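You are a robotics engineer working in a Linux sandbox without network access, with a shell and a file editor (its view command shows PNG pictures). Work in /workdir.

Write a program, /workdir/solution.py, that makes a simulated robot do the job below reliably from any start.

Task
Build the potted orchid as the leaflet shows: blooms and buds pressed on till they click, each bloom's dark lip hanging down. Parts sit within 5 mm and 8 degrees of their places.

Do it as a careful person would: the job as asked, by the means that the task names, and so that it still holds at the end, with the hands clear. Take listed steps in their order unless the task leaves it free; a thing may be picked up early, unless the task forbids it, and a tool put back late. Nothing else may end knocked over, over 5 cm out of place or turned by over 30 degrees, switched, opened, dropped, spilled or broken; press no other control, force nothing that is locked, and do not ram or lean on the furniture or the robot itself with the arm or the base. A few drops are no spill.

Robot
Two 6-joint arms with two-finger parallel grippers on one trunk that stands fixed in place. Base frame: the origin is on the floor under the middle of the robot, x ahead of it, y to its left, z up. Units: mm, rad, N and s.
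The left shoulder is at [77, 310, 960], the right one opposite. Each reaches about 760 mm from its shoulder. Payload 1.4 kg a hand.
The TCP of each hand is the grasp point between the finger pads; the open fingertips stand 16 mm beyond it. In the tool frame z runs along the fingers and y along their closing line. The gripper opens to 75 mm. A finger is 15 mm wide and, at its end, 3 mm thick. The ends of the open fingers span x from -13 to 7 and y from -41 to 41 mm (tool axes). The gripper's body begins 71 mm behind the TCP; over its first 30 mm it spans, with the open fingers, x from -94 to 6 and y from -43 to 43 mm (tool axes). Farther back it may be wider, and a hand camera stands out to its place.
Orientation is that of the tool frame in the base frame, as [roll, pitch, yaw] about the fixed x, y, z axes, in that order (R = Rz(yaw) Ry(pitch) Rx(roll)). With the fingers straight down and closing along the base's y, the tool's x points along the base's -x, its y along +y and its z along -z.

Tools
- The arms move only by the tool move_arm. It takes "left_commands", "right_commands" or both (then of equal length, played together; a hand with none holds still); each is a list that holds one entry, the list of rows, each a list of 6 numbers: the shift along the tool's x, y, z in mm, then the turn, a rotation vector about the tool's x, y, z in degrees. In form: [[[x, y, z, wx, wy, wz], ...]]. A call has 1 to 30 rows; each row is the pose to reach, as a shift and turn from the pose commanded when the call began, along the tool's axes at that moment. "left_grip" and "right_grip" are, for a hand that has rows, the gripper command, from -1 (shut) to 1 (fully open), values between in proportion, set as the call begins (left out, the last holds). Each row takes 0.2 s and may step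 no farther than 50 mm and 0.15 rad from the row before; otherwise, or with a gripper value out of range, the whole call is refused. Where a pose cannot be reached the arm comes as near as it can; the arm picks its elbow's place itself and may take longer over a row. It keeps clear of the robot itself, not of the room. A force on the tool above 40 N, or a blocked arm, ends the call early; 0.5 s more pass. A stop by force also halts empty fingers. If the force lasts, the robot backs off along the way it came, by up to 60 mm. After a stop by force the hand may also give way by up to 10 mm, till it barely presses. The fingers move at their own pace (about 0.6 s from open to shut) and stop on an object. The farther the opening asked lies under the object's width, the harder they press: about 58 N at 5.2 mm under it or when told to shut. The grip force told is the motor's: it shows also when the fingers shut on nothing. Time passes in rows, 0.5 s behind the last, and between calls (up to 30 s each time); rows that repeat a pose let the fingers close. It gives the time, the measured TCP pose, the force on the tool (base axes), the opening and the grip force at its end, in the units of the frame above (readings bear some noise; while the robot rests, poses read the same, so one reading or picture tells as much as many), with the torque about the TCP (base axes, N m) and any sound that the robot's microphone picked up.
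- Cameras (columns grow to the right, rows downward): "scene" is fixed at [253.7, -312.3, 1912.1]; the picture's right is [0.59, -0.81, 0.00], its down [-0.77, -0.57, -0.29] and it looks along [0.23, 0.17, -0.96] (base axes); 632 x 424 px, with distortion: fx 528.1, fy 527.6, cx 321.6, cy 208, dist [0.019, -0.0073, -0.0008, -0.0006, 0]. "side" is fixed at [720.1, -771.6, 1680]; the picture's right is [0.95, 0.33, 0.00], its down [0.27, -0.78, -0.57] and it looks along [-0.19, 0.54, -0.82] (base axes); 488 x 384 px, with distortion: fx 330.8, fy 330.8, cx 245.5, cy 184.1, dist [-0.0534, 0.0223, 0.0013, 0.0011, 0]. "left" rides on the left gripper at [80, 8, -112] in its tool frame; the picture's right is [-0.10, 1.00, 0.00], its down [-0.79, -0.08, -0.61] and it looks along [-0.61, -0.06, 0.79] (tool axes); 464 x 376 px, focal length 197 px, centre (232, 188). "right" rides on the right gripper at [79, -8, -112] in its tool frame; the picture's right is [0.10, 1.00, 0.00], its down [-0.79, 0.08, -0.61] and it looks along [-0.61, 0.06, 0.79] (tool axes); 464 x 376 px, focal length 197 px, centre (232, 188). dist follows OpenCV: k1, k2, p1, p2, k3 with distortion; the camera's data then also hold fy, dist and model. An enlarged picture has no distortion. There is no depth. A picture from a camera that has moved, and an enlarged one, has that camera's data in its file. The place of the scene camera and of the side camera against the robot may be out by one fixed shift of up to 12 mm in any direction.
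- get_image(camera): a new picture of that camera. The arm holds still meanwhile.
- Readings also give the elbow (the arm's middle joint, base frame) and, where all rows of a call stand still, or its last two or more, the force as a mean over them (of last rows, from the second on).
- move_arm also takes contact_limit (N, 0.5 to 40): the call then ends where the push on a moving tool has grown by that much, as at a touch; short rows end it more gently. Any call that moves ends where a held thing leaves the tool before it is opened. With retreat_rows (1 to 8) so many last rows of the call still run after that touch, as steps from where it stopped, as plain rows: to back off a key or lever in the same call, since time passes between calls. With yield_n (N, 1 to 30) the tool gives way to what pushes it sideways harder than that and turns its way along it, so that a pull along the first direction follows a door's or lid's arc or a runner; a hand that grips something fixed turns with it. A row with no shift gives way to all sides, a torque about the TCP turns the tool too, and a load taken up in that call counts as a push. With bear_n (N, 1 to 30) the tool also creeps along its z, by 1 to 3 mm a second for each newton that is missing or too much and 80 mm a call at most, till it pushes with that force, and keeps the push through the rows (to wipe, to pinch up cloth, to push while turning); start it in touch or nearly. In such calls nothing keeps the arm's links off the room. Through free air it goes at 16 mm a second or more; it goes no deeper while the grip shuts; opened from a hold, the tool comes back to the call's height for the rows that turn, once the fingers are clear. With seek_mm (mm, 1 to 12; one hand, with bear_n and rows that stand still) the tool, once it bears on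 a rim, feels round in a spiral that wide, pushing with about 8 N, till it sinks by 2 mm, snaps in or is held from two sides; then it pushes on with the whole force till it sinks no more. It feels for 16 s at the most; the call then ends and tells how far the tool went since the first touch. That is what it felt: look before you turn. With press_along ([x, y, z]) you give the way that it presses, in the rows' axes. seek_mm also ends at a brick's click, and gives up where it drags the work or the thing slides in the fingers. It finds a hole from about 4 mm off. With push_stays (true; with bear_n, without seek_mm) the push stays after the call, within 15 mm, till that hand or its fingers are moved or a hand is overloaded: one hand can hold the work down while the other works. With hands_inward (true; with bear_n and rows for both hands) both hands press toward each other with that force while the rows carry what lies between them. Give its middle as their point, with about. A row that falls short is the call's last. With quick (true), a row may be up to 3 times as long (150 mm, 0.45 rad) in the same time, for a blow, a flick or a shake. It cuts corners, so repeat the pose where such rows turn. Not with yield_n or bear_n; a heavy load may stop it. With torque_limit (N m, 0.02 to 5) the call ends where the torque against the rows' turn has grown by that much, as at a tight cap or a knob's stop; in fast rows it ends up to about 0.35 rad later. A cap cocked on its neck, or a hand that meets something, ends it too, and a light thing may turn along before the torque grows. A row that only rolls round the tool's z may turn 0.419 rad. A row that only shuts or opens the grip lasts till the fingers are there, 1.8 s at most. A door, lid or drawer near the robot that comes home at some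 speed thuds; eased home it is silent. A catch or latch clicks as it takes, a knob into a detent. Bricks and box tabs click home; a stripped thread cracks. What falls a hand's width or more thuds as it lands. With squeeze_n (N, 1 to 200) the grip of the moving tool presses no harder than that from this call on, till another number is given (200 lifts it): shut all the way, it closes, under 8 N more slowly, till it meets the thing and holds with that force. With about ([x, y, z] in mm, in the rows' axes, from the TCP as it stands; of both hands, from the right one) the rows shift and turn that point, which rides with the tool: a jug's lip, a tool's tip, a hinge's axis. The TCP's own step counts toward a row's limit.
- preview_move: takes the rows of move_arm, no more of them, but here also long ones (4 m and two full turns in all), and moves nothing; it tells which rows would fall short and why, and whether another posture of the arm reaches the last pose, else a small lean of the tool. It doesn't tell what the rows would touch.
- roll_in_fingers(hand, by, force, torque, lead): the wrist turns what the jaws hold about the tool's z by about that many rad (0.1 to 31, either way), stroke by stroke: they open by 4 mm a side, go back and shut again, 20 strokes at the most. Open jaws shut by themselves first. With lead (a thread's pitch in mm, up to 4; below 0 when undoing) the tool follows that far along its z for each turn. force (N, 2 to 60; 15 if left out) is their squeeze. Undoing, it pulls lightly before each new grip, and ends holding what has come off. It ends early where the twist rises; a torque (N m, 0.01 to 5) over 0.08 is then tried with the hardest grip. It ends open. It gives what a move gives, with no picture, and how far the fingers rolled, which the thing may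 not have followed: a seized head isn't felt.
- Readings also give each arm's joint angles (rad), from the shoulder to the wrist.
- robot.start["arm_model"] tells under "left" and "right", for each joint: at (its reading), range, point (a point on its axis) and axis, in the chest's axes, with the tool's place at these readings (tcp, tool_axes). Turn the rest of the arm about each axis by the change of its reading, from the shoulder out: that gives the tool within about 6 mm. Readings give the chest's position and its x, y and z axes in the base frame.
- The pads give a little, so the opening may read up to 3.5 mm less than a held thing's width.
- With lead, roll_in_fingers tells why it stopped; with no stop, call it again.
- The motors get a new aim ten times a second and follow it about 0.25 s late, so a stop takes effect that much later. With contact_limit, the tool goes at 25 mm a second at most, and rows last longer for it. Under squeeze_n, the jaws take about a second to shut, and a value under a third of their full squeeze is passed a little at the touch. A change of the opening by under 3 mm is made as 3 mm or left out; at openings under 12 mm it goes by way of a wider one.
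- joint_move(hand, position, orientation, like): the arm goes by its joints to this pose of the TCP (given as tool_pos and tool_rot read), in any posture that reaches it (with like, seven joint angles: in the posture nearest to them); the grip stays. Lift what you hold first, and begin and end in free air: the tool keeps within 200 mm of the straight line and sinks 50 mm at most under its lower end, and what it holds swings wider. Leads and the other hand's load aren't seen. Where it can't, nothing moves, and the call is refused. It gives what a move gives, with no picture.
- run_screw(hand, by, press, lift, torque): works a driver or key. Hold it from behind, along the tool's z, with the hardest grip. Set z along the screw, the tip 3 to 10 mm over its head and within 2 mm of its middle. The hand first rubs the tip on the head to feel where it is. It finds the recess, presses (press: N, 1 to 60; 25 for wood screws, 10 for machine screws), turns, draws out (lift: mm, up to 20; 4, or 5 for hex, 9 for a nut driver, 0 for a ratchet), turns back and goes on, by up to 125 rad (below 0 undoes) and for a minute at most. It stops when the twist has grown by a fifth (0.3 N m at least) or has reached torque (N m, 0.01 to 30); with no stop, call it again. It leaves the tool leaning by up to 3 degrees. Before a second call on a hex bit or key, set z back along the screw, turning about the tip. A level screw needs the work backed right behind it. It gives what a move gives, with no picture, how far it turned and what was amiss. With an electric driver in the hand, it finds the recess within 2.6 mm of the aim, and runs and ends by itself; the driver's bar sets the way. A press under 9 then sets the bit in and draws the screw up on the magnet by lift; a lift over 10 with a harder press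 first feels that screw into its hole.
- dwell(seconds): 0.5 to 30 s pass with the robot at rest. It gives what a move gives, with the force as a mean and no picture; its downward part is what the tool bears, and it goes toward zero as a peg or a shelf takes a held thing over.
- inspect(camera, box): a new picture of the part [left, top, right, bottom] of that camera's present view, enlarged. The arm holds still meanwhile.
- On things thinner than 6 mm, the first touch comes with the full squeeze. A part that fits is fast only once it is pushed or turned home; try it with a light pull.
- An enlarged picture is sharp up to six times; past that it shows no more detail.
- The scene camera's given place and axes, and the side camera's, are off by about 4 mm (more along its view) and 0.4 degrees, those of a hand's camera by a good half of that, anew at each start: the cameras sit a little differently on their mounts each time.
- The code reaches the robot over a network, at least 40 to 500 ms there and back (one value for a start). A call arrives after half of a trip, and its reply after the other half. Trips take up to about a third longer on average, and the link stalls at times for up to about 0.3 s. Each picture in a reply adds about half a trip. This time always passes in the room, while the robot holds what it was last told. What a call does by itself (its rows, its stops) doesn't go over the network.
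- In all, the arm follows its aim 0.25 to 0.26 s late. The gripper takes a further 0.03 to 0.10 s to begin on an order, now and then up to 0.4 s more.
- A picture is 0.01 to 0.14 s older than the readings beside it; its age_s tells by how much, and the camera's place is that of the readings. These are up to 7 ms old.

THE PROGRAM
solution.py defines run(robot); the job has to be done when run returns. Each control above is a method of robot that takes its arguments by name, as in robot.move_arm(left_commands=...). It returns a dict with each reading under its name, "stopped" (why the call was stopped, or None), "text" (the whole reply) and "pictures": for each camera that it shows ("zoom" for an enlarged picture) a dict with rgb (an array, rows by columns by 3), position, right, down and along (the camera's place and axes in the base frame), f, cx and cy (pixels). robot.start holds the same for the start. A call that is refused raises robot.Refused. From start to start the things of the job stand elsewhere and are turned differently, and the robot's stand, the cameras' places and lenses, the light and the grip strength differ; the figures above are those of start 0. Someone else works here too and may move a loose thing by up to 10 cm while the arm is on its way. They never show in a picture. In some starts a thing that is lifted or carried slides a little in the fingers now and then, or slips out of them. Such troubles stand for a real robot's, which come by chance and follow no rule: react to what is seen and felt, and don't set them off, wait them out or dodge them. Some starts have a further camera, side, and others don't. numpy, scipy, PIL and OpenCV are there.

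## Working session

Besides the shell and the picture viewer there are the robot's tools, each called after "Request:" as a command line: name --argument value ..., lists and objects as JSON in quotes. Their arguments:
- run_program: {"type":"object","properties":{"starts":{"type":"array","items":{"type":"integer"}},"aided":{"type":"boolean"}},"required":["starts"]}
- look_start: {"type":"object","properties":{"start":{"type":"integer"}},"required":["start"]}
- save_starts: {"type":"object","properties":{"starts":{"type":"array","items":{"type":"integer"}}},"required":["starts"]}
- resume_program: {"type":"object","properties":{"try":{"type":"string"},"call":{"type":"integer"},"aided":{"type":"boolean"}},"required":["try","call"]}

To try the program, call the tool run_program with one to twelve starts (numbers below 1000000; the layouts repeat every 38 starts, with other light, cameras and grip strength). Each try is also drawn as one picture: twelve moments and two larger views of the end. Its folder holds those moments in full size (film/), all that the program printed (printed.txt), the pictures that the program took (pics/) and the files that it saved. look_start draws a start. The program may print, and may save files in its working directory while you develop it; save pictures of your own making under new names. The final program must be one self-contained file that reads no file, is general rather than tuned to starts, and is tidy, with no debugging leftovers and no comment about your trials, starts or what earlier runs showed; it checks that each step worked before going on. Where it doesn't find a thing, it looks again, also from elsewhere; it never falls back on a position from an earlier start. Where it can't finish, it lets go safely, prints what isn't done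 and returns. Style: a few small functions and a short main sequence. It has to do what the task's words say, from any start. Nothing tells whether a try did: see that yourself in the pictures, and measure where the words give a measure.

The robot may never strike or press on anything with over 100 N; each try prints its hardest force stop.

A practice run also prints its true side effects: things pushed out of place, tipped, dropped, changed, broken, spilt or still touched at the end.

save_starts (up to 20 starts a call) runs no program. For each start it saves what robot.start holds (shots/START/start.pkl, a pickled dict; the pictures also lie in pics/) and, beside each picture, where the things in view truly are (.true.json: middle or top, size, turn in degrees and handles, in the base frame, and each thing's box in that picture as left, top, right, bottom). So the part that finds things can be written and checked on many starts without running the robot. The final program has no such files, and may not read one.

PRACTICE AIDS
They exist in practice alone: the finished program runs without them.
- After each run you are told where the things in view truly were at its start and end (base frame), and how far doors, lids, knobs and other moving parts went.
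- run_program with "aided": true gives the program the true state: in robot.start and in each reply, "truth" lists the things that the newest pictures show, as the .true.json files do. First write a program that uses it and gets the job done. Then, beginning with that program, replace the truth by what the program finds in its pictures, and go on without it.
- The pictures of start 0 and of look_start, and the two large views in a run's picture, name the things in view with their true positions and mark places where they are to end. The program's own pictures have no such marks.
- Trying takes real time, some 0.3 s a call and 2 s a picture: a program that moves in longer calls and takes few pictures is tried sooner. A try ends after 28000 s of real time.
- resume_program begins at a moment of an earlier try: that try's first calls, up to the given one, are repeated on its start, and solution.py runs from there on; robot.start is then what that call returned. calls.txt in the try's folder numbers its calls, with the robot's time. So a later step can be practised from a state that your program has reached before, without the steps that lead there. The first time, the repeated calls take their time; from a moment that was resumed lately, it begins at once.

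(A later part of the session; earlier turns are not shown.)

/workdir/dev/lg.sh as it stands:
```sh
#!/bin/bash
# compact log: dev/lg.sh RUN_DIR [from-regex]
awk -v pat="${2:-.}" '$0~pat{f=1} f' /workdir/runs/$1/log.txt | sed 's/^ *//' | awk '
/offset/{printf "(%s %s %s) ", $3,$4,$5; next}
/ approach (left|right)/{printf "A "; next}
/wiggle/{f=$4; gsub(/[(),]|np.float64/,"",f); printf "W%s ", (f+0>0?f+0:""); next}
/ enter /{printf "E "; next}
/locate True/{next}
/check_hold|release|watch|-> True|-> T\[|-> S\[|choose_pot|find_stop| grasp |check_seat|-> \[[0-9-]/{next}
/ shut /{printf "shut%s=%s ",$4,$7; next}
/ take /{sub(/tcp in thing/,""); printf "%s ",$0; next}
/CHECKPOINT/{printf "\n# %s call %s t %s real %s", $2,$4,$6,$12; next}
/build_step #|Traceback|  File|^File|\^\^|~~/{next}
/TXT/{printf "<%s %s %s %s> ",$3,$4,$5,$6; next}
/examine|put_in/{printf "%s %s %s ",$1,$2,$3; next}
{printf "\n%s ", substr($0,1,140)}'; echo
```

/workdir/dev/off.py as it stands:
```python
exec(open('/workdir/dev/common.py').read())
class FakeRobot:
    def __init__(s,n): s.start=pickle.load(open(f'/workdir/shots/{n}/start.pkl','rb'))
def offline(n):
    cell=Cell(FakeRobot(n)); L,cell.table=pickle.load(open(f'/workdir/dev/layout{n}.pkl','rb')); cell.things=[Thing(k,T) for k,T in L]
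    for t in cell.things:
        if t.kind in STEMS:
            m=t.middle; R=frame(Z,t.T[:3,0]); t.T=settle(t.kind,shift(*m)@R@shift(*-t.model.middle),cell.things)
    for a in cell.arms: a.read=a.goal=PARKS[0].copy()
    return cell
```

```bash
cd /workdir; cat dev/src/e_arm.py
```

```text
# ---------------------------------------------------------------- the arms

PLAY = np.array([[6.2, 5, 5, 9, 14, 11], [0, 2.1, 2.3, 8.5, 0, 0]]) / 1000  # how far friction leaves each joint behind, and more for each N m
SAG = np.array([[0, 2, 0, 0, 0, 0], [0, -0.6, -0.7, 0, 0, 0]]) / 1000  # how far each joint has to be aimed off, and more for each N m
LEVER = np.array([500, 500, 400, 250, 200, 100])  # mm of travel for each radian of a joint
STIFFNESS = np.array([80, 80, 80, 10, 10, 10]) * 1000.0  # N mm for each radian that a joint is held off its aim
FULL_WIDTH, LINK = 75.0, 44.0  # the fingers' widest opening, and the radius of the links


def finger_balls():
    """Balls (x, y, z, radius) that hold the finger whose inner face is at y = 0."""
    balls = []
    for z, r in (13.5, 2), (10, 2.2), (6, 2.5), (2, 2.8), (-3, 3), (-9, 3.4), (-16, 4.5), (-25, 6.5), (-36, 9), (-50, 12), (-62, 14):
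        low, high, inner = (np.interp(-z, -FINGER[:, 0], FINGER[:, i]) for i in (1, 2, 3))
        n = int((high - low - 2 * r) / (1.7 * r)) + 2
        balls += [(x, inner + r - 0.3, z, r + max(-z - 12, 0) / 15) for x in np.linspace(low + r, high - r, n)]
    return np.array(balls)


FINGER_BALLS = finger_balls()
BODY_BALLS = np.array([(x, y, -80, 11) for x in np.linspace(-85, -3, 7) for y in np.linspace(-35, 35, 6)]
                      + [(x, y, -96, 18) for x in np.linspace(-78, -10, 4) for y in (-30, 0, 30)]
                      + [(-44, 0, z, 38) for z in (-125, -150, -180)] + [(88, y, -122, 17) for y in (-8, 8)]
                      + [(x, 0, -126, 16) for x in (5, 32, 59)])


def hand_balls(widths):
    """For each opening, balls that hold the hand."""
    finger = FINGER_BALLS + np.multiply.outer(np.atleast_1d(widths), [[0, 0.5, 0, 0]])
    return np.concatenate([finger, finger * [1, -1, 1, 1], np.broadcast_to(BODY_BALLS, (len(finger), *BODY_BALLS.shape))], 1)


def carry(T, balls):
    """Balls moved by poses (n, 4, 4)."""
    points = apply(T, balls[..., :3])
    return np.concatenate([points, np.broadcast_to(balls[..., 3:], (*points.shape[:2], 1))], -1)


def between(A, B, share):
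    """The pose that part of the way from A to B, on a straight line."""
    return A @ untwist(twist(inv(A) @ B) * share)


def pivoted(axis, degrees):
    """A turn about the middle of the pads, in the tool frame."""
    return shift(z=9) @ turn(axis, degrees) @ shift(z=-9)


def thing_balls(model, T, radius=2.0):
    points = apply(T, model.skin(5))
    return np.c_[points, np.full(len(points), radius)]


class Trouble(Exception):
    """A step that didn't go as planned."""


class Arm:
    """One arm with its camera. Its poses and joint angles are the true ones, as far as they are calibrated."""

    def __init__(self, robot, side):
        self.robot, self.side = robot, side
        self.kin, self.nominal = Kinematics(robot.start, side), Kinematics(robot.start, side)
        self.offsets, self.backlash = np.zeros(6), 0.0
        self.trim, self.way = np.zeros(6), np.zeros(6)
        self.held, self.heard, self.adrift, self.setbacks, self.tried = None, "", False, [], []
        self.update(robot.start)
        self.goal, self.command = self.read, self.nominal.forward(self.read)
        self.mount = self.given_mount = inv(self.command) @ camera_of(robot.start["pictures"][side])

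    def update(self, reply):
        self.angles = list(reply[self.side + "_joint angles"])
        T = self.nominal.forward(np.array(self.angles)[Kinematics.JOINTS])
        self.read = self.nominal.inverse(pose(T[:3, :3], reply[self.side + "_tool_pos"]))[0][0]
        self.width = reply[self.side + "_width"]
        self.heard += "".join(line for line in reply["text"].splitlines() if "heard" in line)

    @property
    def q(self):
        return self.read + self.offsets + self.backlash * self.way * np.eye(6)[0]

    @property
    def T(self):
        return self.kin.forward(self.q)

    @property
    def aim(self):
        return self.kin.forward(self.goal + self.offsets)

    @property
    def eye(self):
        return self.T @ self.mount

    @property
    def load(self):
        return self.held and thing_balls(self.held.model, self.held.local)

    def joints(self, T):
        qs, margin = self.kin.inverse(T)
        if margin.min() < 0.005:
            raise Trouble(f"a place is beyond the {self.side} arm's reach")
        return qs if T.ndim == 3 else qs[0]

    def balls(self, qs, width=None, load=None):
        """Balls (n, k, 4) that hold the hand, the links and a load (balls in the tool frame)."""
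        T, p, axes = self.kin.chain(qs)
        elbow = 0.82 * p[:, 2] + 0.18 * p[:, 3] + 0.2 * np.cross(p[:, 3] - p[:, 2], axes[:, 2])
        spans = ((p[:, 1], p[:, 2], (0.6, 0.8, 1)), (elbow, elbow + 28 * axes[:, 2], (-1, 1)), (elbow, p[:, 3], (0.2, 0.4, 0.6, 0.8, 1)),
                 (p[:, 3], p[:, 4], (0.5, 1)), (p[:, 4], p[:, 4] + 18 * axes[:, 4], (1,)))
        links = np.stack([np.c_[a + (b - a) * share, np.full(len(T), LINK)] for a, b, shares in spans for share in shares], 1)
        hand = carry(T, hand_balls(self.width if width is None else width))
        return np.concatenate([hand, links] + ([] if load is None else [carry(T, load)]), 1)

    def send(self, poses, **options):
        """Command poses, in as many rows and calls as that takes."""
        rows = []
        for T in poses:
            last = rows[-1] if rows else self.command
            n = int(max(np.array(gap(last, T)) / (46, 8))) + 1
            rows += [between(last, T, (i + 1) / n) for i in range(n)]
        for chunk in np.array_split(np.array(rows), -(-len(rows) // 30)):
            steps = [(twist(inv(self.command) @ T) * np.repeat([1, 180 / np.pi], 3)).tolist() for T in chunk]
            reply = self.robot.move_arm(**{self.side + "_commands": [steps]}, **options)
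            self.update(reply)
            self.command = chunk[-1]
            if reply["stopped"] or "out of reach" in reply["text"]:
                self.reset()
                raise Trouble(f"the {self.side} arm fell short: {reply['stopped'] or 'out of reach'}")

    def reset(self):
        """After a move that fell short, make the measured pose the commanded one."""
        self.goal, self.command, self.way, self.adrift = self.read, self.nominal.forward(self.read), np.zeros(6), True
        position, orientation = self.command[:3, 3].tolist(), Rotation.from_matrix(self.command[:3, :3]).as_euler("xyz").tolist()
        with contextlib.suppress(self.robot.Refused):
            self.update(self.robot.joint_move(hand=self.side, position=position, orientation=orientation, like=self.angles))
            self.adrift = False

    def bearing(self, qs):
        """The torques (N m) that the arm's own weight puts on its joints."""
        T, p, axes = self.kin.chain(qs)
        masses = (1.2, (p[:, 1] + p[:, 2]) / 2, 1), (1.0, (p[:, 2] + p[:, 3]) / 2, 2), (0.6, p[:, 4], 3), (0.8, T[:, :3, 3] - 130 * T[:, :3, 2], 5)
        return sum(0.0098 * kg * np.sum(np.cross(at[:, None] - p, -Z) * axes, 2) * (np.arange(6) <= last) for kg, at, last in masses)

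    def follow(self, path, learn=0.0, ahead=0.0):
        """Drive through joint angles, aiming past each by what friction holds back and by ahead; learn from where the arm ends."""
        if self.adrift:
            self.reset()
        aims, torques = [], self.bearing(path)
        plays, sags = PLAY[0] + PLAY[1] * np.abs(torques), SAG[0] + SAG[1] * torques + self.trim
        for q, play, sag, more in zip(path - self.offsets, plays, sags, np.broadcast_to(ahead, path.shape)):
            way = np.where(np.abs(q - self.goal) > 2e-4, np.sign(q - self.goal), self.way)
            if not aims and (way != self.way).any():
                aims.append(self.goal + sag + play * way)
            self.way, self.goal = way, q
            aims.append(q + more + sag + play * way - self.backlash * way * np.eye(6)[0])
        self.send(self.nominal.chain(aims + aims[-1:])[0])
        self.trim = np.clip(self.trim + learn * (path[-1] - self.q), -0.015, 0.015)

    def line(self, A, B, step):
        """Joint angles that lead straight from one pose to another."""
        n = int(max(np.array(gap(A, B)) / (step, step / 2))) + 1
        return self.joints(np.array([between(A, B, (i + 1) / n) for i in range(n)]))

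    def straight(self, T, step=4.0):
        self.follow(self.line(self.aim, T, step))

    def enter(self, T, way):
        """Go straight to a pose, and press on if the tool falls short along the way there."""
        self.straight(T, 3.5)
        for _ in range(2):
            short = (T[:3, 3] - self.T[:3, 3]) @ way
            if short > 1.3:
                self.straight(shift(*way * min(short, 4)) @ self.aim)

    def back_off(self, mm):
        self.straight(self.aim @ shift(z=-mm), 7.0)

    def approach(self, T, back, tolerance, point, tries=4):
        """Come to a pose from a short way back, again and again until a point of the tool is that near across the way. Return the miss."""
        start, way = shift(*back) @ T, unit(back)
        path = self.line(start, T, 3.0)
        short = path[-1] - self.joints(start)
        path = path - np.outer(np.linspace(1, 0, len(path)), np.sign(short) * np.maximum(0.012 - np.abs(short), 0))
        for attempt in range(tries):
            self.follow(np.r_[self.line(self.aim, self.kin.forward(path[0]), 8.0), path], 0.7 if attempt < 2 else 0.4)
            miss = apply(self.T, point) - apply(T, point)
            miss = np.linalg.norm(miss - way * (miss @ way) * 0.7)
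            if miss < tolerance:
                break
        return miss

    def relax(self):
        """Stop pressing, and stay where the tool is."""
        self.goal, self.way = self.read, np.zeros(6)
        self.follow(self.q[None])

    def wiggle(self, T, way, radius, force=0.0):
        """Go to a pose while the wrist circles, which frees a held part that catches on the edge of its hole.

        A force is built up meanwhile, with which the part's origin presses on along that way; the circles grow with it.
        """
        i, (_, points, axes) = np.arange(1, 19), self.kin.chain(self.q)
        slopes = np.cross(axes[0], self.held.T[:3, 3] - points[0])
        levers = np.maximum(np.linalg.norm(np.cross(slopes[3:5], way), axis=1), 110)
        pushed = force * np.minimum(i / 8, 1)
        circle = (radius + 0.6 * pushed) * np.minimum(np.minimum(i, i[-1] - i) / 2.5, 1) * np.exp(2j * np.pi * i / 9)
        path = np.linspace(self.goal + self.offsets, self.joints(T), len(i) + 1)[1:]
        path[:, 3:5] += np.c_[circle.real, circle.imag] / levers
        self.follow(path, ahead=np.outer(pushed, slopes @ way / STIFFNESS))
        if force:
            self.relax()

    def grip(self, width, force=200):
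        """Open or shut the fingers, pressing no harder than that."""
        options = {self.side + "_grip": float(np.clip(2 * width / FULL_WIDTH - 1, -1, 1)), "squeeze_n": force}
        self.send([self.command], **options)
        for _ in range(6):
            before = self.width
            if width and abs(before - width) < 1.5:
                return
            self.send([self.command])
            if abs(self.width - before) < 0.3:
                return

    def slacken(self):
        """Keep hold, but as lightly as the fingers can."""
        for force in 4, 1:
            self.send([self.command] * 3, **{self.side + "_grip": -1, "squeeze_n": force})

    def take(self, thing):
        self.held = thing
        thing.attach(self)

    def let_go(self, opening, parent=None):
        self.held.attach(parent)
        self.held = None
        self.grip(opening)
```

```bash
cd /workdir; for s in 6 14; do echo == $s; dev/lg.sh 041_start$s | grep -n -B1 -A3 "TROUBLE\|heard: thud" | cut -c1-420; grep -m1 "pinch #5" runs/041_start$s/log.txt; done
```

```text
== 6
46-[725|1635] find_stray short spike [] 
47:[725|1635] TROUBLE a short spike isn't where it was 
48-build_step: a short spike isn't where it was 
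49-[725|1635] free_hands 
50-[727|1657] search [736|1657] examine right A E shut45=5.1 [746|1682] take right short spike  [ 22.1 131.5   7.7] z [-0.01 -0.84 -0.54] y [ 0.64 -0.42  0.64] tilt 57 [750|1695] put_in right (5.2 51.6 1.1deg) A (1.1 39.8 0.1deg) W (0.9 31.8 0.2deg) W4 
--
52-[767|1728] locate False pot 0.82 [ 0.3  0.5 -1.5  0.  -0.   0.5] short spike 0.30 [ 0.  0.  0.  0. -0. -0.] (2.4 18.7 0.9deg) 
53:[768|1732] TROUBLE the short spike isn't seen at its seat 
54-build_step: the short spike isn't seen at its seat 
55-[768|1732] free_hands 
56-[770|1738] find_spare_place right 
--
58-[777|1764] search [786|1764] examine right A E shut45=5.0 [796|1790] take right short spike  [ 73.1 175.5  11.5] z [-0.1  -0.43 -0.9 ] y [ 0.46 -0.82  0.34] tilt 26 [800|1804] put_in right (2.1 53.3 0.9deg) A (2.1 40.3 0.5deg) A (1.0 38.4 0.5deg) W (3.1 35.2 0.8deg) (2.6 44.7 0.8deg) A (1.7 42.9 0.8deg) W (2.3 34.9 1.0deg) W4 (2.5 34.9 1.2deg) W8 (2.4 34.6 0.3deg) (0.6 44.6 0.8deg) A (0.9 41.8 0.5deg) W (3.7 35.1 
59:[898|1955] TROUBLE the short spike doesn't go in 
60-build_step: the short spike doesn't go in 
61-[898|1955] free_hands 
62-[900|1961] find_spare_place right 
  [377|882] pinch #5 bloom bloom@[482 -11 896] 0
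== 14
11-[95|248] locate False pot 0.33 [-0.  0.  0. -0. -0. -0.] 
12:[98|254] TROUBLE the pot isn't where it was 
13-place_pot: the pot isn't where it was 
14-[98|254] free_hands 
15-[99|260] search 
--
26-[268|614] locate False pot 0.49 [-0.1 -0.1 -0.2  0.  -0.   0.1] short leaf 0.40 [ 0. -0.  0. -0. -0.  0.] (1.2 9.9 2.0deg) W2 (0.5 14.8 2.8deg) W5 (0.3 16.4 2.5deg) W8 (0.5 16.3 1.3deg) W11 (1.7 16.9 0.2deg) W8 (0.3 15.6 0.5deg) W2 (0.1 16.3 1.3deg) W5 (0.8 16.6 1.2deg) W12 (0.5 14.7 1.4deg) W2 (0.2 17.2 2.2deg) W12 (1.0 10.8 3.3deg) W2 (0.7 17.1 4.0deg) (0.6 32.0 4.3deg) A (4.3 26.1 0.7deg) A (1.1 25.6 0.1deg) W 
27:[398|816] TROUBLE the short leaf doesn't go in 
28-build_step: the short leaf doesn't go in 
29-[398|816] free_hands 
30-[400|821] find_spare_place left 
--
52-[812|1619] pinch #9 bloom bloom@[532  31 967] 0 
53:[812|1619] TROUBLE no hand gets to pinch the bloom 
54-[812|1619] pinch #9 bloom bloom@[532  31 967] 1 
55:[812|1619] TROUBLE no hand gets to pinch the bloom 
56-[812|1619] pinch #9 bloom bloom@[532  31 967] 2 
57:[812|1619] TROUBLE no hand gets to pinch the bloom 
58-[812|1619] ease_off [right,left] #9 bloom T[524. -84. 783.] (0.6 3.4 1.8deg) (0.4 2.3 5.3deg) 
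59-[818|1627] pinch #9 bloom bloom@[519  37 965] 0 A E <heard: snap  > shut34=25.2 
60-[830|1667] -> [right] cpu 7.9 
--
83-[1110|2345] move_aside bloom@[ 453 -227  758] S[441. 214. 748.] [1110|2345] examine right A E 
84:[1122|2380] TROUBLE the fingers missed a bloom 
85-build_step: the fingers missed a bloom 
86-[1122|2380] free_hands 
87-[1125|2396] search 
  [591|1176] pinch #5 bloom bloom@[517 -41 894] 0
```

```bash
cd /workdir; cat dev/common.py | head -80; cat dev/f11.py | head -60; cat dev/stats.py | head -40
```

```text
import glob,pickle,json,sys,time
for f in sorted(glob.glob('/workdir/dev/src/*.py')): exec(compile(open(f).read(),f,'exec'))
exec(open('/workdir/dev/debug.py').read()); print=say
from PIL import Image
np.set_printoptions(precision=2,suppress=True,linewidth=200)
def loadpic(path):
    p=json.load(open(path[:-4]+'.json')); p['rgb']=np.array(Image.open(path).convert('RGB')); return p
def draw(view,model,T,img=None,col=(255,255,0),up=1):
    if img is None: img=np.clip(view.rgb*170,0,255).astype(np.uint8).copy(); img=cv2.resize(img,None,fx=up,fy=up,interpolation=cv2.INTER_CUBIC)
    a,n,c=outline(view,model,T,3)
    if len(a):
      for p in view.project(apply(T,a)):
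        x,y=np.round((p+.5)*up-.5).astype(int)
        if 0<=x<img.shape[1] and 0<=y<img.shape[0]: img[y,x]=col
    return img
def sheet(imgs,out,cols=4,scale=1):
    if scale!=1: imgs=[cv2.resize(i,None,fx=scale,fy=scale,interpolation=cv2.INTER_AREA) for i in imgs]
    h=max(i.shape[0] for i in imgs);w=max(i.shape[1] for i in imgs); rows=(len(imgs)+cols-1)//cols
    M=np.zeros((h*rows,w*cols,3),np.uint8)
    for k,i in enumerate(imgs): M[(k//cols)*h:(k//cols)*h+i.shape[0],(k%cols)*w:(k%cols)*w+i.shape[1]]=i
    Image.fromarray(M).save(out)
def label(img,t):
    cv2.putText(img,str(t),(3,14),cv2.FONT_HERSHEY_SIMPLEX,0.5,(255,255,0),1); return img
def greywhite(rgb):
    x=rgb.reshape(-1,3).astype(float); s=x.sum(1); k=(s>np.percentile(s,50))&((x.max(1)-x.min(1))<0.25*x.max(1))
    return np.median(x[k],0) if k.sum()>50 else np.full(3,130.)
def bundle(make,params,obs,sig,rounds=(6,4,3,3),spreads=None,verbose=True):
    """obs: list of dict(views=[...],T=pose,spread=info,prior=pose). Refines shape params and the poses."""
    params=np.array(params,float); p0=params.copy(); n=len(params)
    for reach in rounds:
        cache={}
        def shape(arg):
            if arg not in cache:
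                mk=make if arg is None else lambda p:make(p,arg)
                m=mk(params); cache[arg]=m,np.stack([(mk(params+np.eye(n)[k]*1e-3).vertices-m.vertices)/1e-3 for k in range(n)],-1)
            return cache[arg]
        H=np.diag(np.asarray(sig,float)**-2.0*np.ones(n)); g=H@(p0-params); R=[]
        for o in obs:
            m,dV=shape(o.get('arg'))
            o['T'],o['share'],_=fit(m,o['T'],o['views'],o['spread'],(reach,reach),o.get('prior'))
            T=o['T']; A=np.zeros((6+n,6+n)); A[:6,:6]=o['spread']; bb=np.zeros(6+n)
            if o.get('prior') is not None: bb[:6]=o['spread']@twist(inv(T)@o['prior'])
            for view in o['views']:
                a,b,t,normal,colour=outline(view,m,T,3.0)
                if len(a)<8: continue
                local=m.vertices[a]+(m.vertices[b]-m.vertices[a])*t[:,None]
                miss,clear=find_edges(view,view.project(apply(T,local)),normal,colour,reach)
                M=inv(view.camera)@T; c=apply(M,local)
                slope=(np.c_[normal,-np.sum(normal*c[:,:2],1)/c[:,2]]*(view.f/c[:,2:]))@M[:3,:3]
                d=dV[a]+(dV[b]-dV[a])*t[:,None,None]
                Jm=np.c_[slope,np.cross(local,slope),np.einsum('nc,nck->nk',slope,d)]
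                w=(clear>0.3)/(1+(miss/max(reach/2.5,1))**2)**2*0.25
                A+=Jm.T@(Jm*w[:,None]); bb+=Jm.T@(miss*w); R.append(np.abs(miss[clear>0.3]))
            S=A[6:,:6]@np.linalg.inv(A[:6,:6]); H+=A[6:,6:]-S@A[:6,6:]; g+=bb[6:]-S@bb[:6]
        params+=np.linalg.solve(H,g)
        if verbose: print('reach',reach,'median miss px',np.median(np.concatenate(R)).round(3),'share',np.mean([o['share'] for o in obs]).round(3))
    return params,np.sqrt(np.diag(np.linalg.inv(H)))
def run_pics(run):
    """call number -> path of the zoom picture"""
    calls=[int(l.split()[0]) for l in open(f'/workdir/runs/{run}/calls.txt') if l.split()[-1]=='inspect']
    files=sorted(glob.glob(f'/workdir/runs/{run}/pics/*_zoom.png'),key=lambda f:int(f.split('/')[-1].split('_')[0]))
    return dict(zip(calls,files))
class Replay:
    """the recorded locate calls of one step"""
    def __init__(s,run,k):
        s.run=run; s.cell=restore(f'/workdir/runs/{run}/c_build_step{max(k,0):02d}.pkl'); s.pics=run_pics(run)
        p=f'/workdir/runs/{run}/states{k:02d}.pkl'
        s.states=pickle.load(open(p,'rb')) if os.path.exists(p) else [x for x in pickle.load(open(f'/workdir/runs/{run}/states.pkl','rb')) if k<0 or x['seat']==k]
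        s.cell.robot=s; s.cell.missed=[]
        for a in s.cell.arms: a.__dict__.update({k:v for k,v in dict(drift=np.eye(4)).items() if k not in a.__dict__})
    def inspect(s,camera,box): return dict(pictures=dict(zoom=loadpic(s.pics[s.call])))
    def set_things(s,st):
        c=s.cell; c.things=[Thing(k,T.copy()) for k,T,_,_ in st['things']]
        for a in c.arms: a.held=None
        for t,(k,T,up,cl) in zip(c.things,st['things']):
            t.clicked=cl
            if isinstance(up,str): t.parent=c.arms[SIDES.index(up)]; t.parent.held=t
            elif up is not None: t.parent=c.things[up]
        c.seated={SEATS[a]:c.things[b] for a,b in st['seated'].items()}
    def set_arms(s,qs):
"""Planner dry run: python dev/f11.py starts"""
exec(open('/workdir/dev/off.py').read())
def tag(t): return '%s(%.0f,%.0f)'%(t.kind.split()[0][0]+t.kind.split()[-1][:2],*t.middle[:2])
def move_aside(cell,thing,st):
    if st is None: raise Trouble('nohold')
    c,arm,k=best_grasp(cell,thing,st)
    print('[%s %s%.1f>%.0f,%.0f]'%(tag(thing),arm.side[0],c,*apply(st.poses[0],thing.model.middle)[:2]),end=' '); thing.T=st.poses[0]
def pick_up(cell,thing,goal,relayed):
    c,arm,k=best_grasp(cell,thing,goal,relayed=relayed); g=grasps_of(thing.kind)
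    if c==np.inf: print('!lost',end=''); return None
    arm.held=thing; thing.parent=arm; thing.local=inv(g.T[k]); arm.width=g.width[k]; print('%s%.1f'%(arm.side[0],c),end=''); return arm
def hand_over(cell,arm,goal):
    try: T,k2=find_meeting(cell,arm,goal); print('{a%.0f}'%angle(inv(arm.held.local)[:3,2],grasps_of(arm.held.kind).T[k2][:3,2]),end='')
    except Trouble: print('!!meet',end='')
    return arm
for n in map(int,sys.argv[1:]):
    cell=offline(n); t0=time.time()
    if cell.pot.T[0,0]<0: cell.pot.T=cell.pot.T@turn(Z,180)
    place=choose_pot_place(cell); track=pot_track(cell.pot.T,place); print('START',n,cell.pot.T[:2,3].round(),place[:2,3].round(),end=' ')
    for tr in track,np.zeros((0,3)):
      try: clear_away(cell,place,tr)
      except Trouble as e: print('!!',e,end=' ')
      cell.pot.T=place; print('|',end=' ')
    for seat in (SEATS[1::-1] if place[1,3]>0 else SEATS[:2])+SEATS[2:]:
        goal=seat_station(cell,seat,[x for x in cell.things if x.parent or x.kind=='pot'])
        loose=[x for x in cell.all(seat.kind) if x.loose]
        if not loose: continue
        print(' %d%s:'%(SEATS.index(seat),'*'*(seat.base!='pot' and not goal.pinches)),end='')
        try: arm=fetch(cell,seat.kind,goal); thing=arm.held; arm.held=None; arm.width=75
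        except Trouble as e: print('!!',e,end=' '); thing=loose[0]
        thing.parent=cell.all(seat.base)[0]; thing.local=seat.T
    print(' time %.0f'%(time.time()-t0),flush=True)
"""insertion statistics: python dev/stats.py kind-regex runs..."""
import sys,re
for run in sys.argv[2:]:
    take=None; cur=None
    for line in open(run+'/log.txt'):
        m=re.match(r'\s*\[(\d+)\|\d+\] (.*)',line)
        if not m: continue
        n,t=int(m[1]),m[2]
        if t.startswith('take'): take=t
        elif t.startswith('put_in'): cur=[n,t,0,0]
        elif cur and t.startswith('approach'): cur[2]+=1
        elif cur and t.startswith('wiggle'): cur[3]+=1
        elif cur and (t.startswith(('release','pinch','TROUBLE'))):
            if re.search(sys.argv[1],cur[1]): print(run[-11:],cur[1][7:],'calls',n-cur[0],'A',cur[2],'W',cur[3],re.sub(r'\s+',' ',take.split('thing')[1]),t[:40] if 'TROUBLE' in t else '')
            cur=None
```

```bash
cd /workdir; python dev/stats.py 'leaf|spike' runs/040_* runs/041_* | cut -c1-170; cat runs/04[01]_*/log.txt | grep TROUBLE | sed 's/.*TROUBLE //' | sort | uniq -c | sort -rn
```

```text
/040_start1 right #0 long leaf calls 23 A 1 W 3  [-9.4 -0.8 39.8] z [ 0.91 -0. -0.41] y [0. 1. 0.] tilt 48 
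/040_start1 right #2 short leaf calls 8 A 0 W 0  [-9.1 0.2 36.1] z [ 0.91 0. -0.4 ] y [-0. 1. 0.] tilt 40 TROUBLE the short leaf isn't seen at its
/040_start1 right #2 short leaf calls 8 A 0 W 0  [-7.8 2.6 36.9] z [ 0.74 0.01 -0.67] y [-0.01 1. 0.01] tilt 21 TROUBLE the short leaf isn't seen at its
/040_start1 right #2 short leaf calls 138 A 10 W 18  [-10.3 1.2 38.4] z [ 0.95 0. -0.31] y [0. 1. 0.] tilt 54 TROUBLE the short leaf doesn't go in
/040_start1 left #2 short leaf calls 19 A 1 W 3  [-9.3 -1.5 38.5] z [ 0.87 -0.01 -0.5 ] y [ 0.01 1. -0. ] tilt 32 
040_start10 right #0 long leaf calls 18 A 1 W 2  [-9.3 0.2 39.1] z [ 0.91 -0. -0.41] y [ 0. 1. -0.01] tilt 47 
040_start10 right #1 long leaf calls 18 A 1 W 3  [-3.2 -1.2 40. ] z [ 0.1 0. -0.99] y [ 0. -1. -0.] tilt 12 
040_start10 right #2 short leaf calls 53 A 3 W 7  [-9. -1.3 39.8] z [ 0.95 -0.01 -0.3 ] y [ 0.01 1. -0. ] tilt 54 
040_start10 right #3 short leaf calls 73 A 5 W 11  [-2.2 -0.3 38.4] z [ 0. 0. -1.] y [-0. -1. -0.] tilt 27 
040_start10 right #4 tall spike calls 30 A 2 W 4  [ -9.7 165.2 2.7] z [-0.74 -0.44 -0.5 ] y [-0.51 0.86 -0.01] tilt 70 
040_start10 right #12 short spike calls 124 A 13 W 12  [10.6 94.7 12.5] z [-0.13 -0.4 -0.91] y [-0.94 0.33 -0. ] tilt 25 TROUBLE the short spike doesn't go in
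040_start10 right #12 short spike calls 122 A 14 W 13  [ 2. 70.9 12.4] z [-0.07 -0.42 -0.91] y [-0.99 0.17 0. ] tilt 25 TROUBLE the short spike doesn't go in
040_start10 left #12 short spike calls 20 A 1 W 3  [ 20.8 166.4 3.6] z [ 0.43 -0.75 -0.5 ] y [-0.86 -0.5 0.01] tilt 71 
040_start12 right #0 long leaf calls 94 A 7 W 12  [-9.9 -1.6 37.1] z [ 0.95 -0. -0.31] y [ 0. 1. -0.] tilt 52 
040_start12 right #1 long leaf calls 15 A 1 W 2  [-3.8 -0. 39.5] z [-0.11 0. -0.99] y [-0.01 -1. -0. ] tilt 24 
040_start12 right #2 short leaf calls 25 A 1 W 3  [-8.3 -0.4 36.8] z [ 0.74 -0. -0.67] y [0. 1. 0.] tilt 21 
040_start12 right #3 short leaf calls 107 A 7 W 16  [-2. -2.1 38.2] z [ 0.01 0. -1. ] y [-0. -1. -0.] tilt 26 
040_start12 right #4 tall spike calls 54 A 4 W 7  [-17.2 171.1 3.5] z [-0.23 -0.83 -0.5 ] y [-0.96 0.26 0.01] tilt 52 
040_start12 left #12 short spike calls 37 A 2 W 7  [ 21.5 166.8 3.8] z [ 0.43 -0.75 -0.5 ] y [-0.87 -0.5 -0. ] tilt 45 
/040_start3 right #0 long leaf calls 31 A 3 W 3  [-9.9 0.3 39. ] z [ 0.91 0. -0.41] y [0. 1. 0.] tilt 48 
/040_start3 right #1 long leaf calls 14 A 1 W 2  [-3.6 1. 39.5] z [-0.1 0. -1. ] y [-0. -1. -0.] tilt 24 
/040_start3 right #2 short leaf calls 45 A 2 W 6  [-9.1 0.6 36. ] z [ 0.75 -0. -0.67] y [-0. 1. -0.] tilt 21 
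/040_start3 right #3 short leaf calls 32 A 2 W 5  [-7.5 -3.6 39.8] z [-0.01 -0.01 -1. ] y [ 0. -1. 0.01] tilt 27 
/040_start3 left #4 tall spike calls 31 A 1 W 6  [-42.9 118. 12.9] z [ 0.64 -0.17 -0.75] y [0.26 0.97 0.01] tilt 42 
/040_start3 left #12 short spike calls 31 A 1 W 6  [ 10.3 102.9 6.2] z [ 0.35 -0.06 -0.94] y [-0.85 0.4 -0.34] tilt 13 
/041_start0 right #0 long leaf calls 58 A 8 W 3  [-9.1 0.2 40.3] z [ 0.91 0. -0.41] y [-0. 1. -0.] tilt 63 
/041_start0 right #1 long leaf calls 23 A 2 W 2  [-0.1 -1.7 33. ] z [-0.11 -0.01 -0.99] y [-0.01 -1. 0.01] tilt 25 TROUBLE a place is beyond the right arm'
/041_start0 right #2 short leaf calls 16 A 1 W 2  [-9.5 -0.7 35.8] z [ 0.87 0.01 -0.5 ] y [-0.01 1. 0. ] tilt 34 
/041_start0 right #3 short leaf calls 63 A 4 W 10  [-2.6 0.3 39. ] z [-0.31 0. -0.95] y [-0. -1. 0.] tilt 45 
/041_start0 left #4 tall spike calls 19 A 1 W 3  [-43.3 116.2 12.5] z [ 0.72 -0.19 -0.67] y [0.26 0.97 0.01] tilt 48 
/041_start0 right #12 short spike calls 87 A 8 W 8  [ 25.6 164.7 8.4] z [ 0.05 -0.2 -0.98] y [-0.97 -0.26 -0. ] tilt 14 TROUBLE the short spike doesn't go in
/041_start0 right #12 short spike calls 45 A 3 W 6  [ 9. 105. 10.6] z [ 0.3 -0.16 -0.94] y [-0.86 0.38 -0.34] tilt 21 
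/041_start1 right #0 long leaf calls 19 A 1 W 3  [-10.3 1.6 37.7] z [ 0.91 0.01 -0.41] y [-0. 1. 0.01] tilt 48 
/041_start1 right #1 long leaf calls 23 A 2 W 4  [-3.5 0.6 37.7] z [-0.42 -0. -0.91] y [-0. -1. 0.] tilt 42 
/041_start1 right #2 short leaf calls 20 A 1 W 2  [-7.7 0.5 37.6] z [ 0.87 -0.01 -0.5 ] y [ 0.01 1. -0. ] tilt 33 TROUBLE the short leaf isn't seen at its
/041_start1 left #2 short leaf calls 36 A 3 W 4  [-9.2 0.1 36.7] z [ 0.91 -0.01 -0.41] y [ 0.01 1. -0. ] tilt 40 
/041_start1 right #3 short leaf calls 18 A 2 W 2  [-4.9 3.3 40.8] z [-0.31 0.01 -0.95] y [ 0. -1. -0.01] tilt 44 
/041_start1 right #4 tall spike calls 22 A 1 W 4  [ -5.1 103.2 5.8] z [-0.46 -0.53 -0.71] y [-0.72 -0.24 0.65] tilt 45 
/041_start1 left #12 short spike calls 18 A 1 W 3  [ 12.7 103.5 6.9] z [ 0.27 -0.26 -0.93] y [-0.85 0.39 -0.36] tilt 5 
041_start14 right #0 long leaf calls 34 A 3 W 4  [-9. 1.1 39.9] z [ 0.92 0. -0.4 ] y [-0. 1. -0.] tilt 63 
041_start14 right #1 long leaf calls 20 A 1 W 3  [-3.1 1.3 40. ] z [-0.41 0. -0.91] y [-0. -1. 0.] tilt 43 
041_start14 left #2 short leaf calls 144 A 5 W 29  [-9.5 -0.5 35.9] z [ 0.91 -0. -0.41] y [0. 1. 0.] tilt 62 TROUBLE the short leaf doesn't go in
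041_start14 left #2 short leaf calls 22 A 1 W 3  [-8.5 0.5 35.4] z [ 0.87 0. -0.5 ] y [-0. 1. 0.] tilt 33 
041_start14 right #3 short leaf calls 15 A 1 W 2  [-4.5 -0. 39.1] z [-0.21 -0. -0.98] y [-0. -1. 0.] tilt 39 
041_start14 left #4 tall spike calls 33 A 2 W 5  [-42.3 117.4 13.3] z [ 0.65 -0.17 -0.74] y [0.25 0.97 0. ] tilt 42 
041_start14 left #12 short spike calls 22 A 1 W 4  [10. 92.7 6.1] z [-0.07 -0.2 -0.98] y [-0.94 0.33 -0. ] tilt 46 
/041_start6 right #0 long leaf calls 15 A 1 W 2  [-8. 0.3 44.8] z [ 0.5 0. -0.87] y [-0. 1. 0.] tilt 27 
/041_start6 right #1 long leaf calls 37 A 2 W 6  [-1.3 -0.9 44.7] z [-0.1 -0. -0.99] y [ 0. -1. 0.] tilt 24 
/041_start6 right #2 short leaf calls 21 A 1 W 3  [-8.3 2. 41.9] z [ 0.81 0.01 -0.58] y [-0.01 1. 0.01] tilt 27 
/041_start6 right #3 short leaf calls 19 A 1 W 3  [-6.6 0.4 40.6] z [-0.21 0.01 -0.98] y [-0. -1. -0.01] tilt 39 
/041_start6 left #4 tall spike calls 23 A 1 W 4  [-43.9 118. 12.6] z [ 0.72 -0.19 -0.66] y [0.26 0.97 0. ] tilt 48 
/041_start6 right #12 short spike calls 18 A 1 W 2  [ 22.1 131.5 7.7] z [-0.01 -0.84 -0.54] y [ 0.64 -0.42 0.64] tilt 57 TROUBLE the short spike isn't seen at it
/041_start6 right #12 short spike calls 98 A 9 W 11  [ 73.1 175.5 11.5] z [-0.1 -0.43 -0.9 ] y [ 0.46 -0.82 0.34] tilt 26 TROUBLE the short spike doesn't go in
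/041_start6 right #12 short spike calls 19 A 1 W 3  [ 22.1 166.4 13. ] z [ 0.13 -0.5 -0.86] y [-0.97 -0.25 0. ] tilt 34 
     15 no hand gets hold of a bloom
      9 no hand gets to pinch the bloom
      6 no hand gets to pinch the bud
      6 no grasp takes a long leaf to its place
      5 no long leaf is left on the table
      4 the short spike doesn't go in
      3 the short leaf isn't seen at its seat
      3 the pot isn't where it was
      3 the fingers missed a bloom
      3 the bud isn't seen at its seat
      3 the bud isn't in its seat
      3 no bud is left on the table
      2 the short leaf doesn't go in
      2 no hand gets hold of a bud
      2 no grasp takes a short leaf to its place
      2 a short leaf isn't where it was
      1 the short spike isn't seen at its seat
      1 the right arm fell short: stopped in row 1 (right hand): the force on the tool passed its limit at 40 N (the readings are from after the stop); the commanded pose is now the measured one
      1 the right arm fell short: out of reach
      1 the hands can't pass a short leaf on
      1 the fingers missed a bud
      1 the bud doesn't go in
      1 the bloom doesn't go in
      1 no hand gets hold of a long leaf
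      1 a short spike isn't where it was
      1 a place is beyond the right arm's reach
      1 a long leaf isn't where it was
      1 a bud isn't where it was
```

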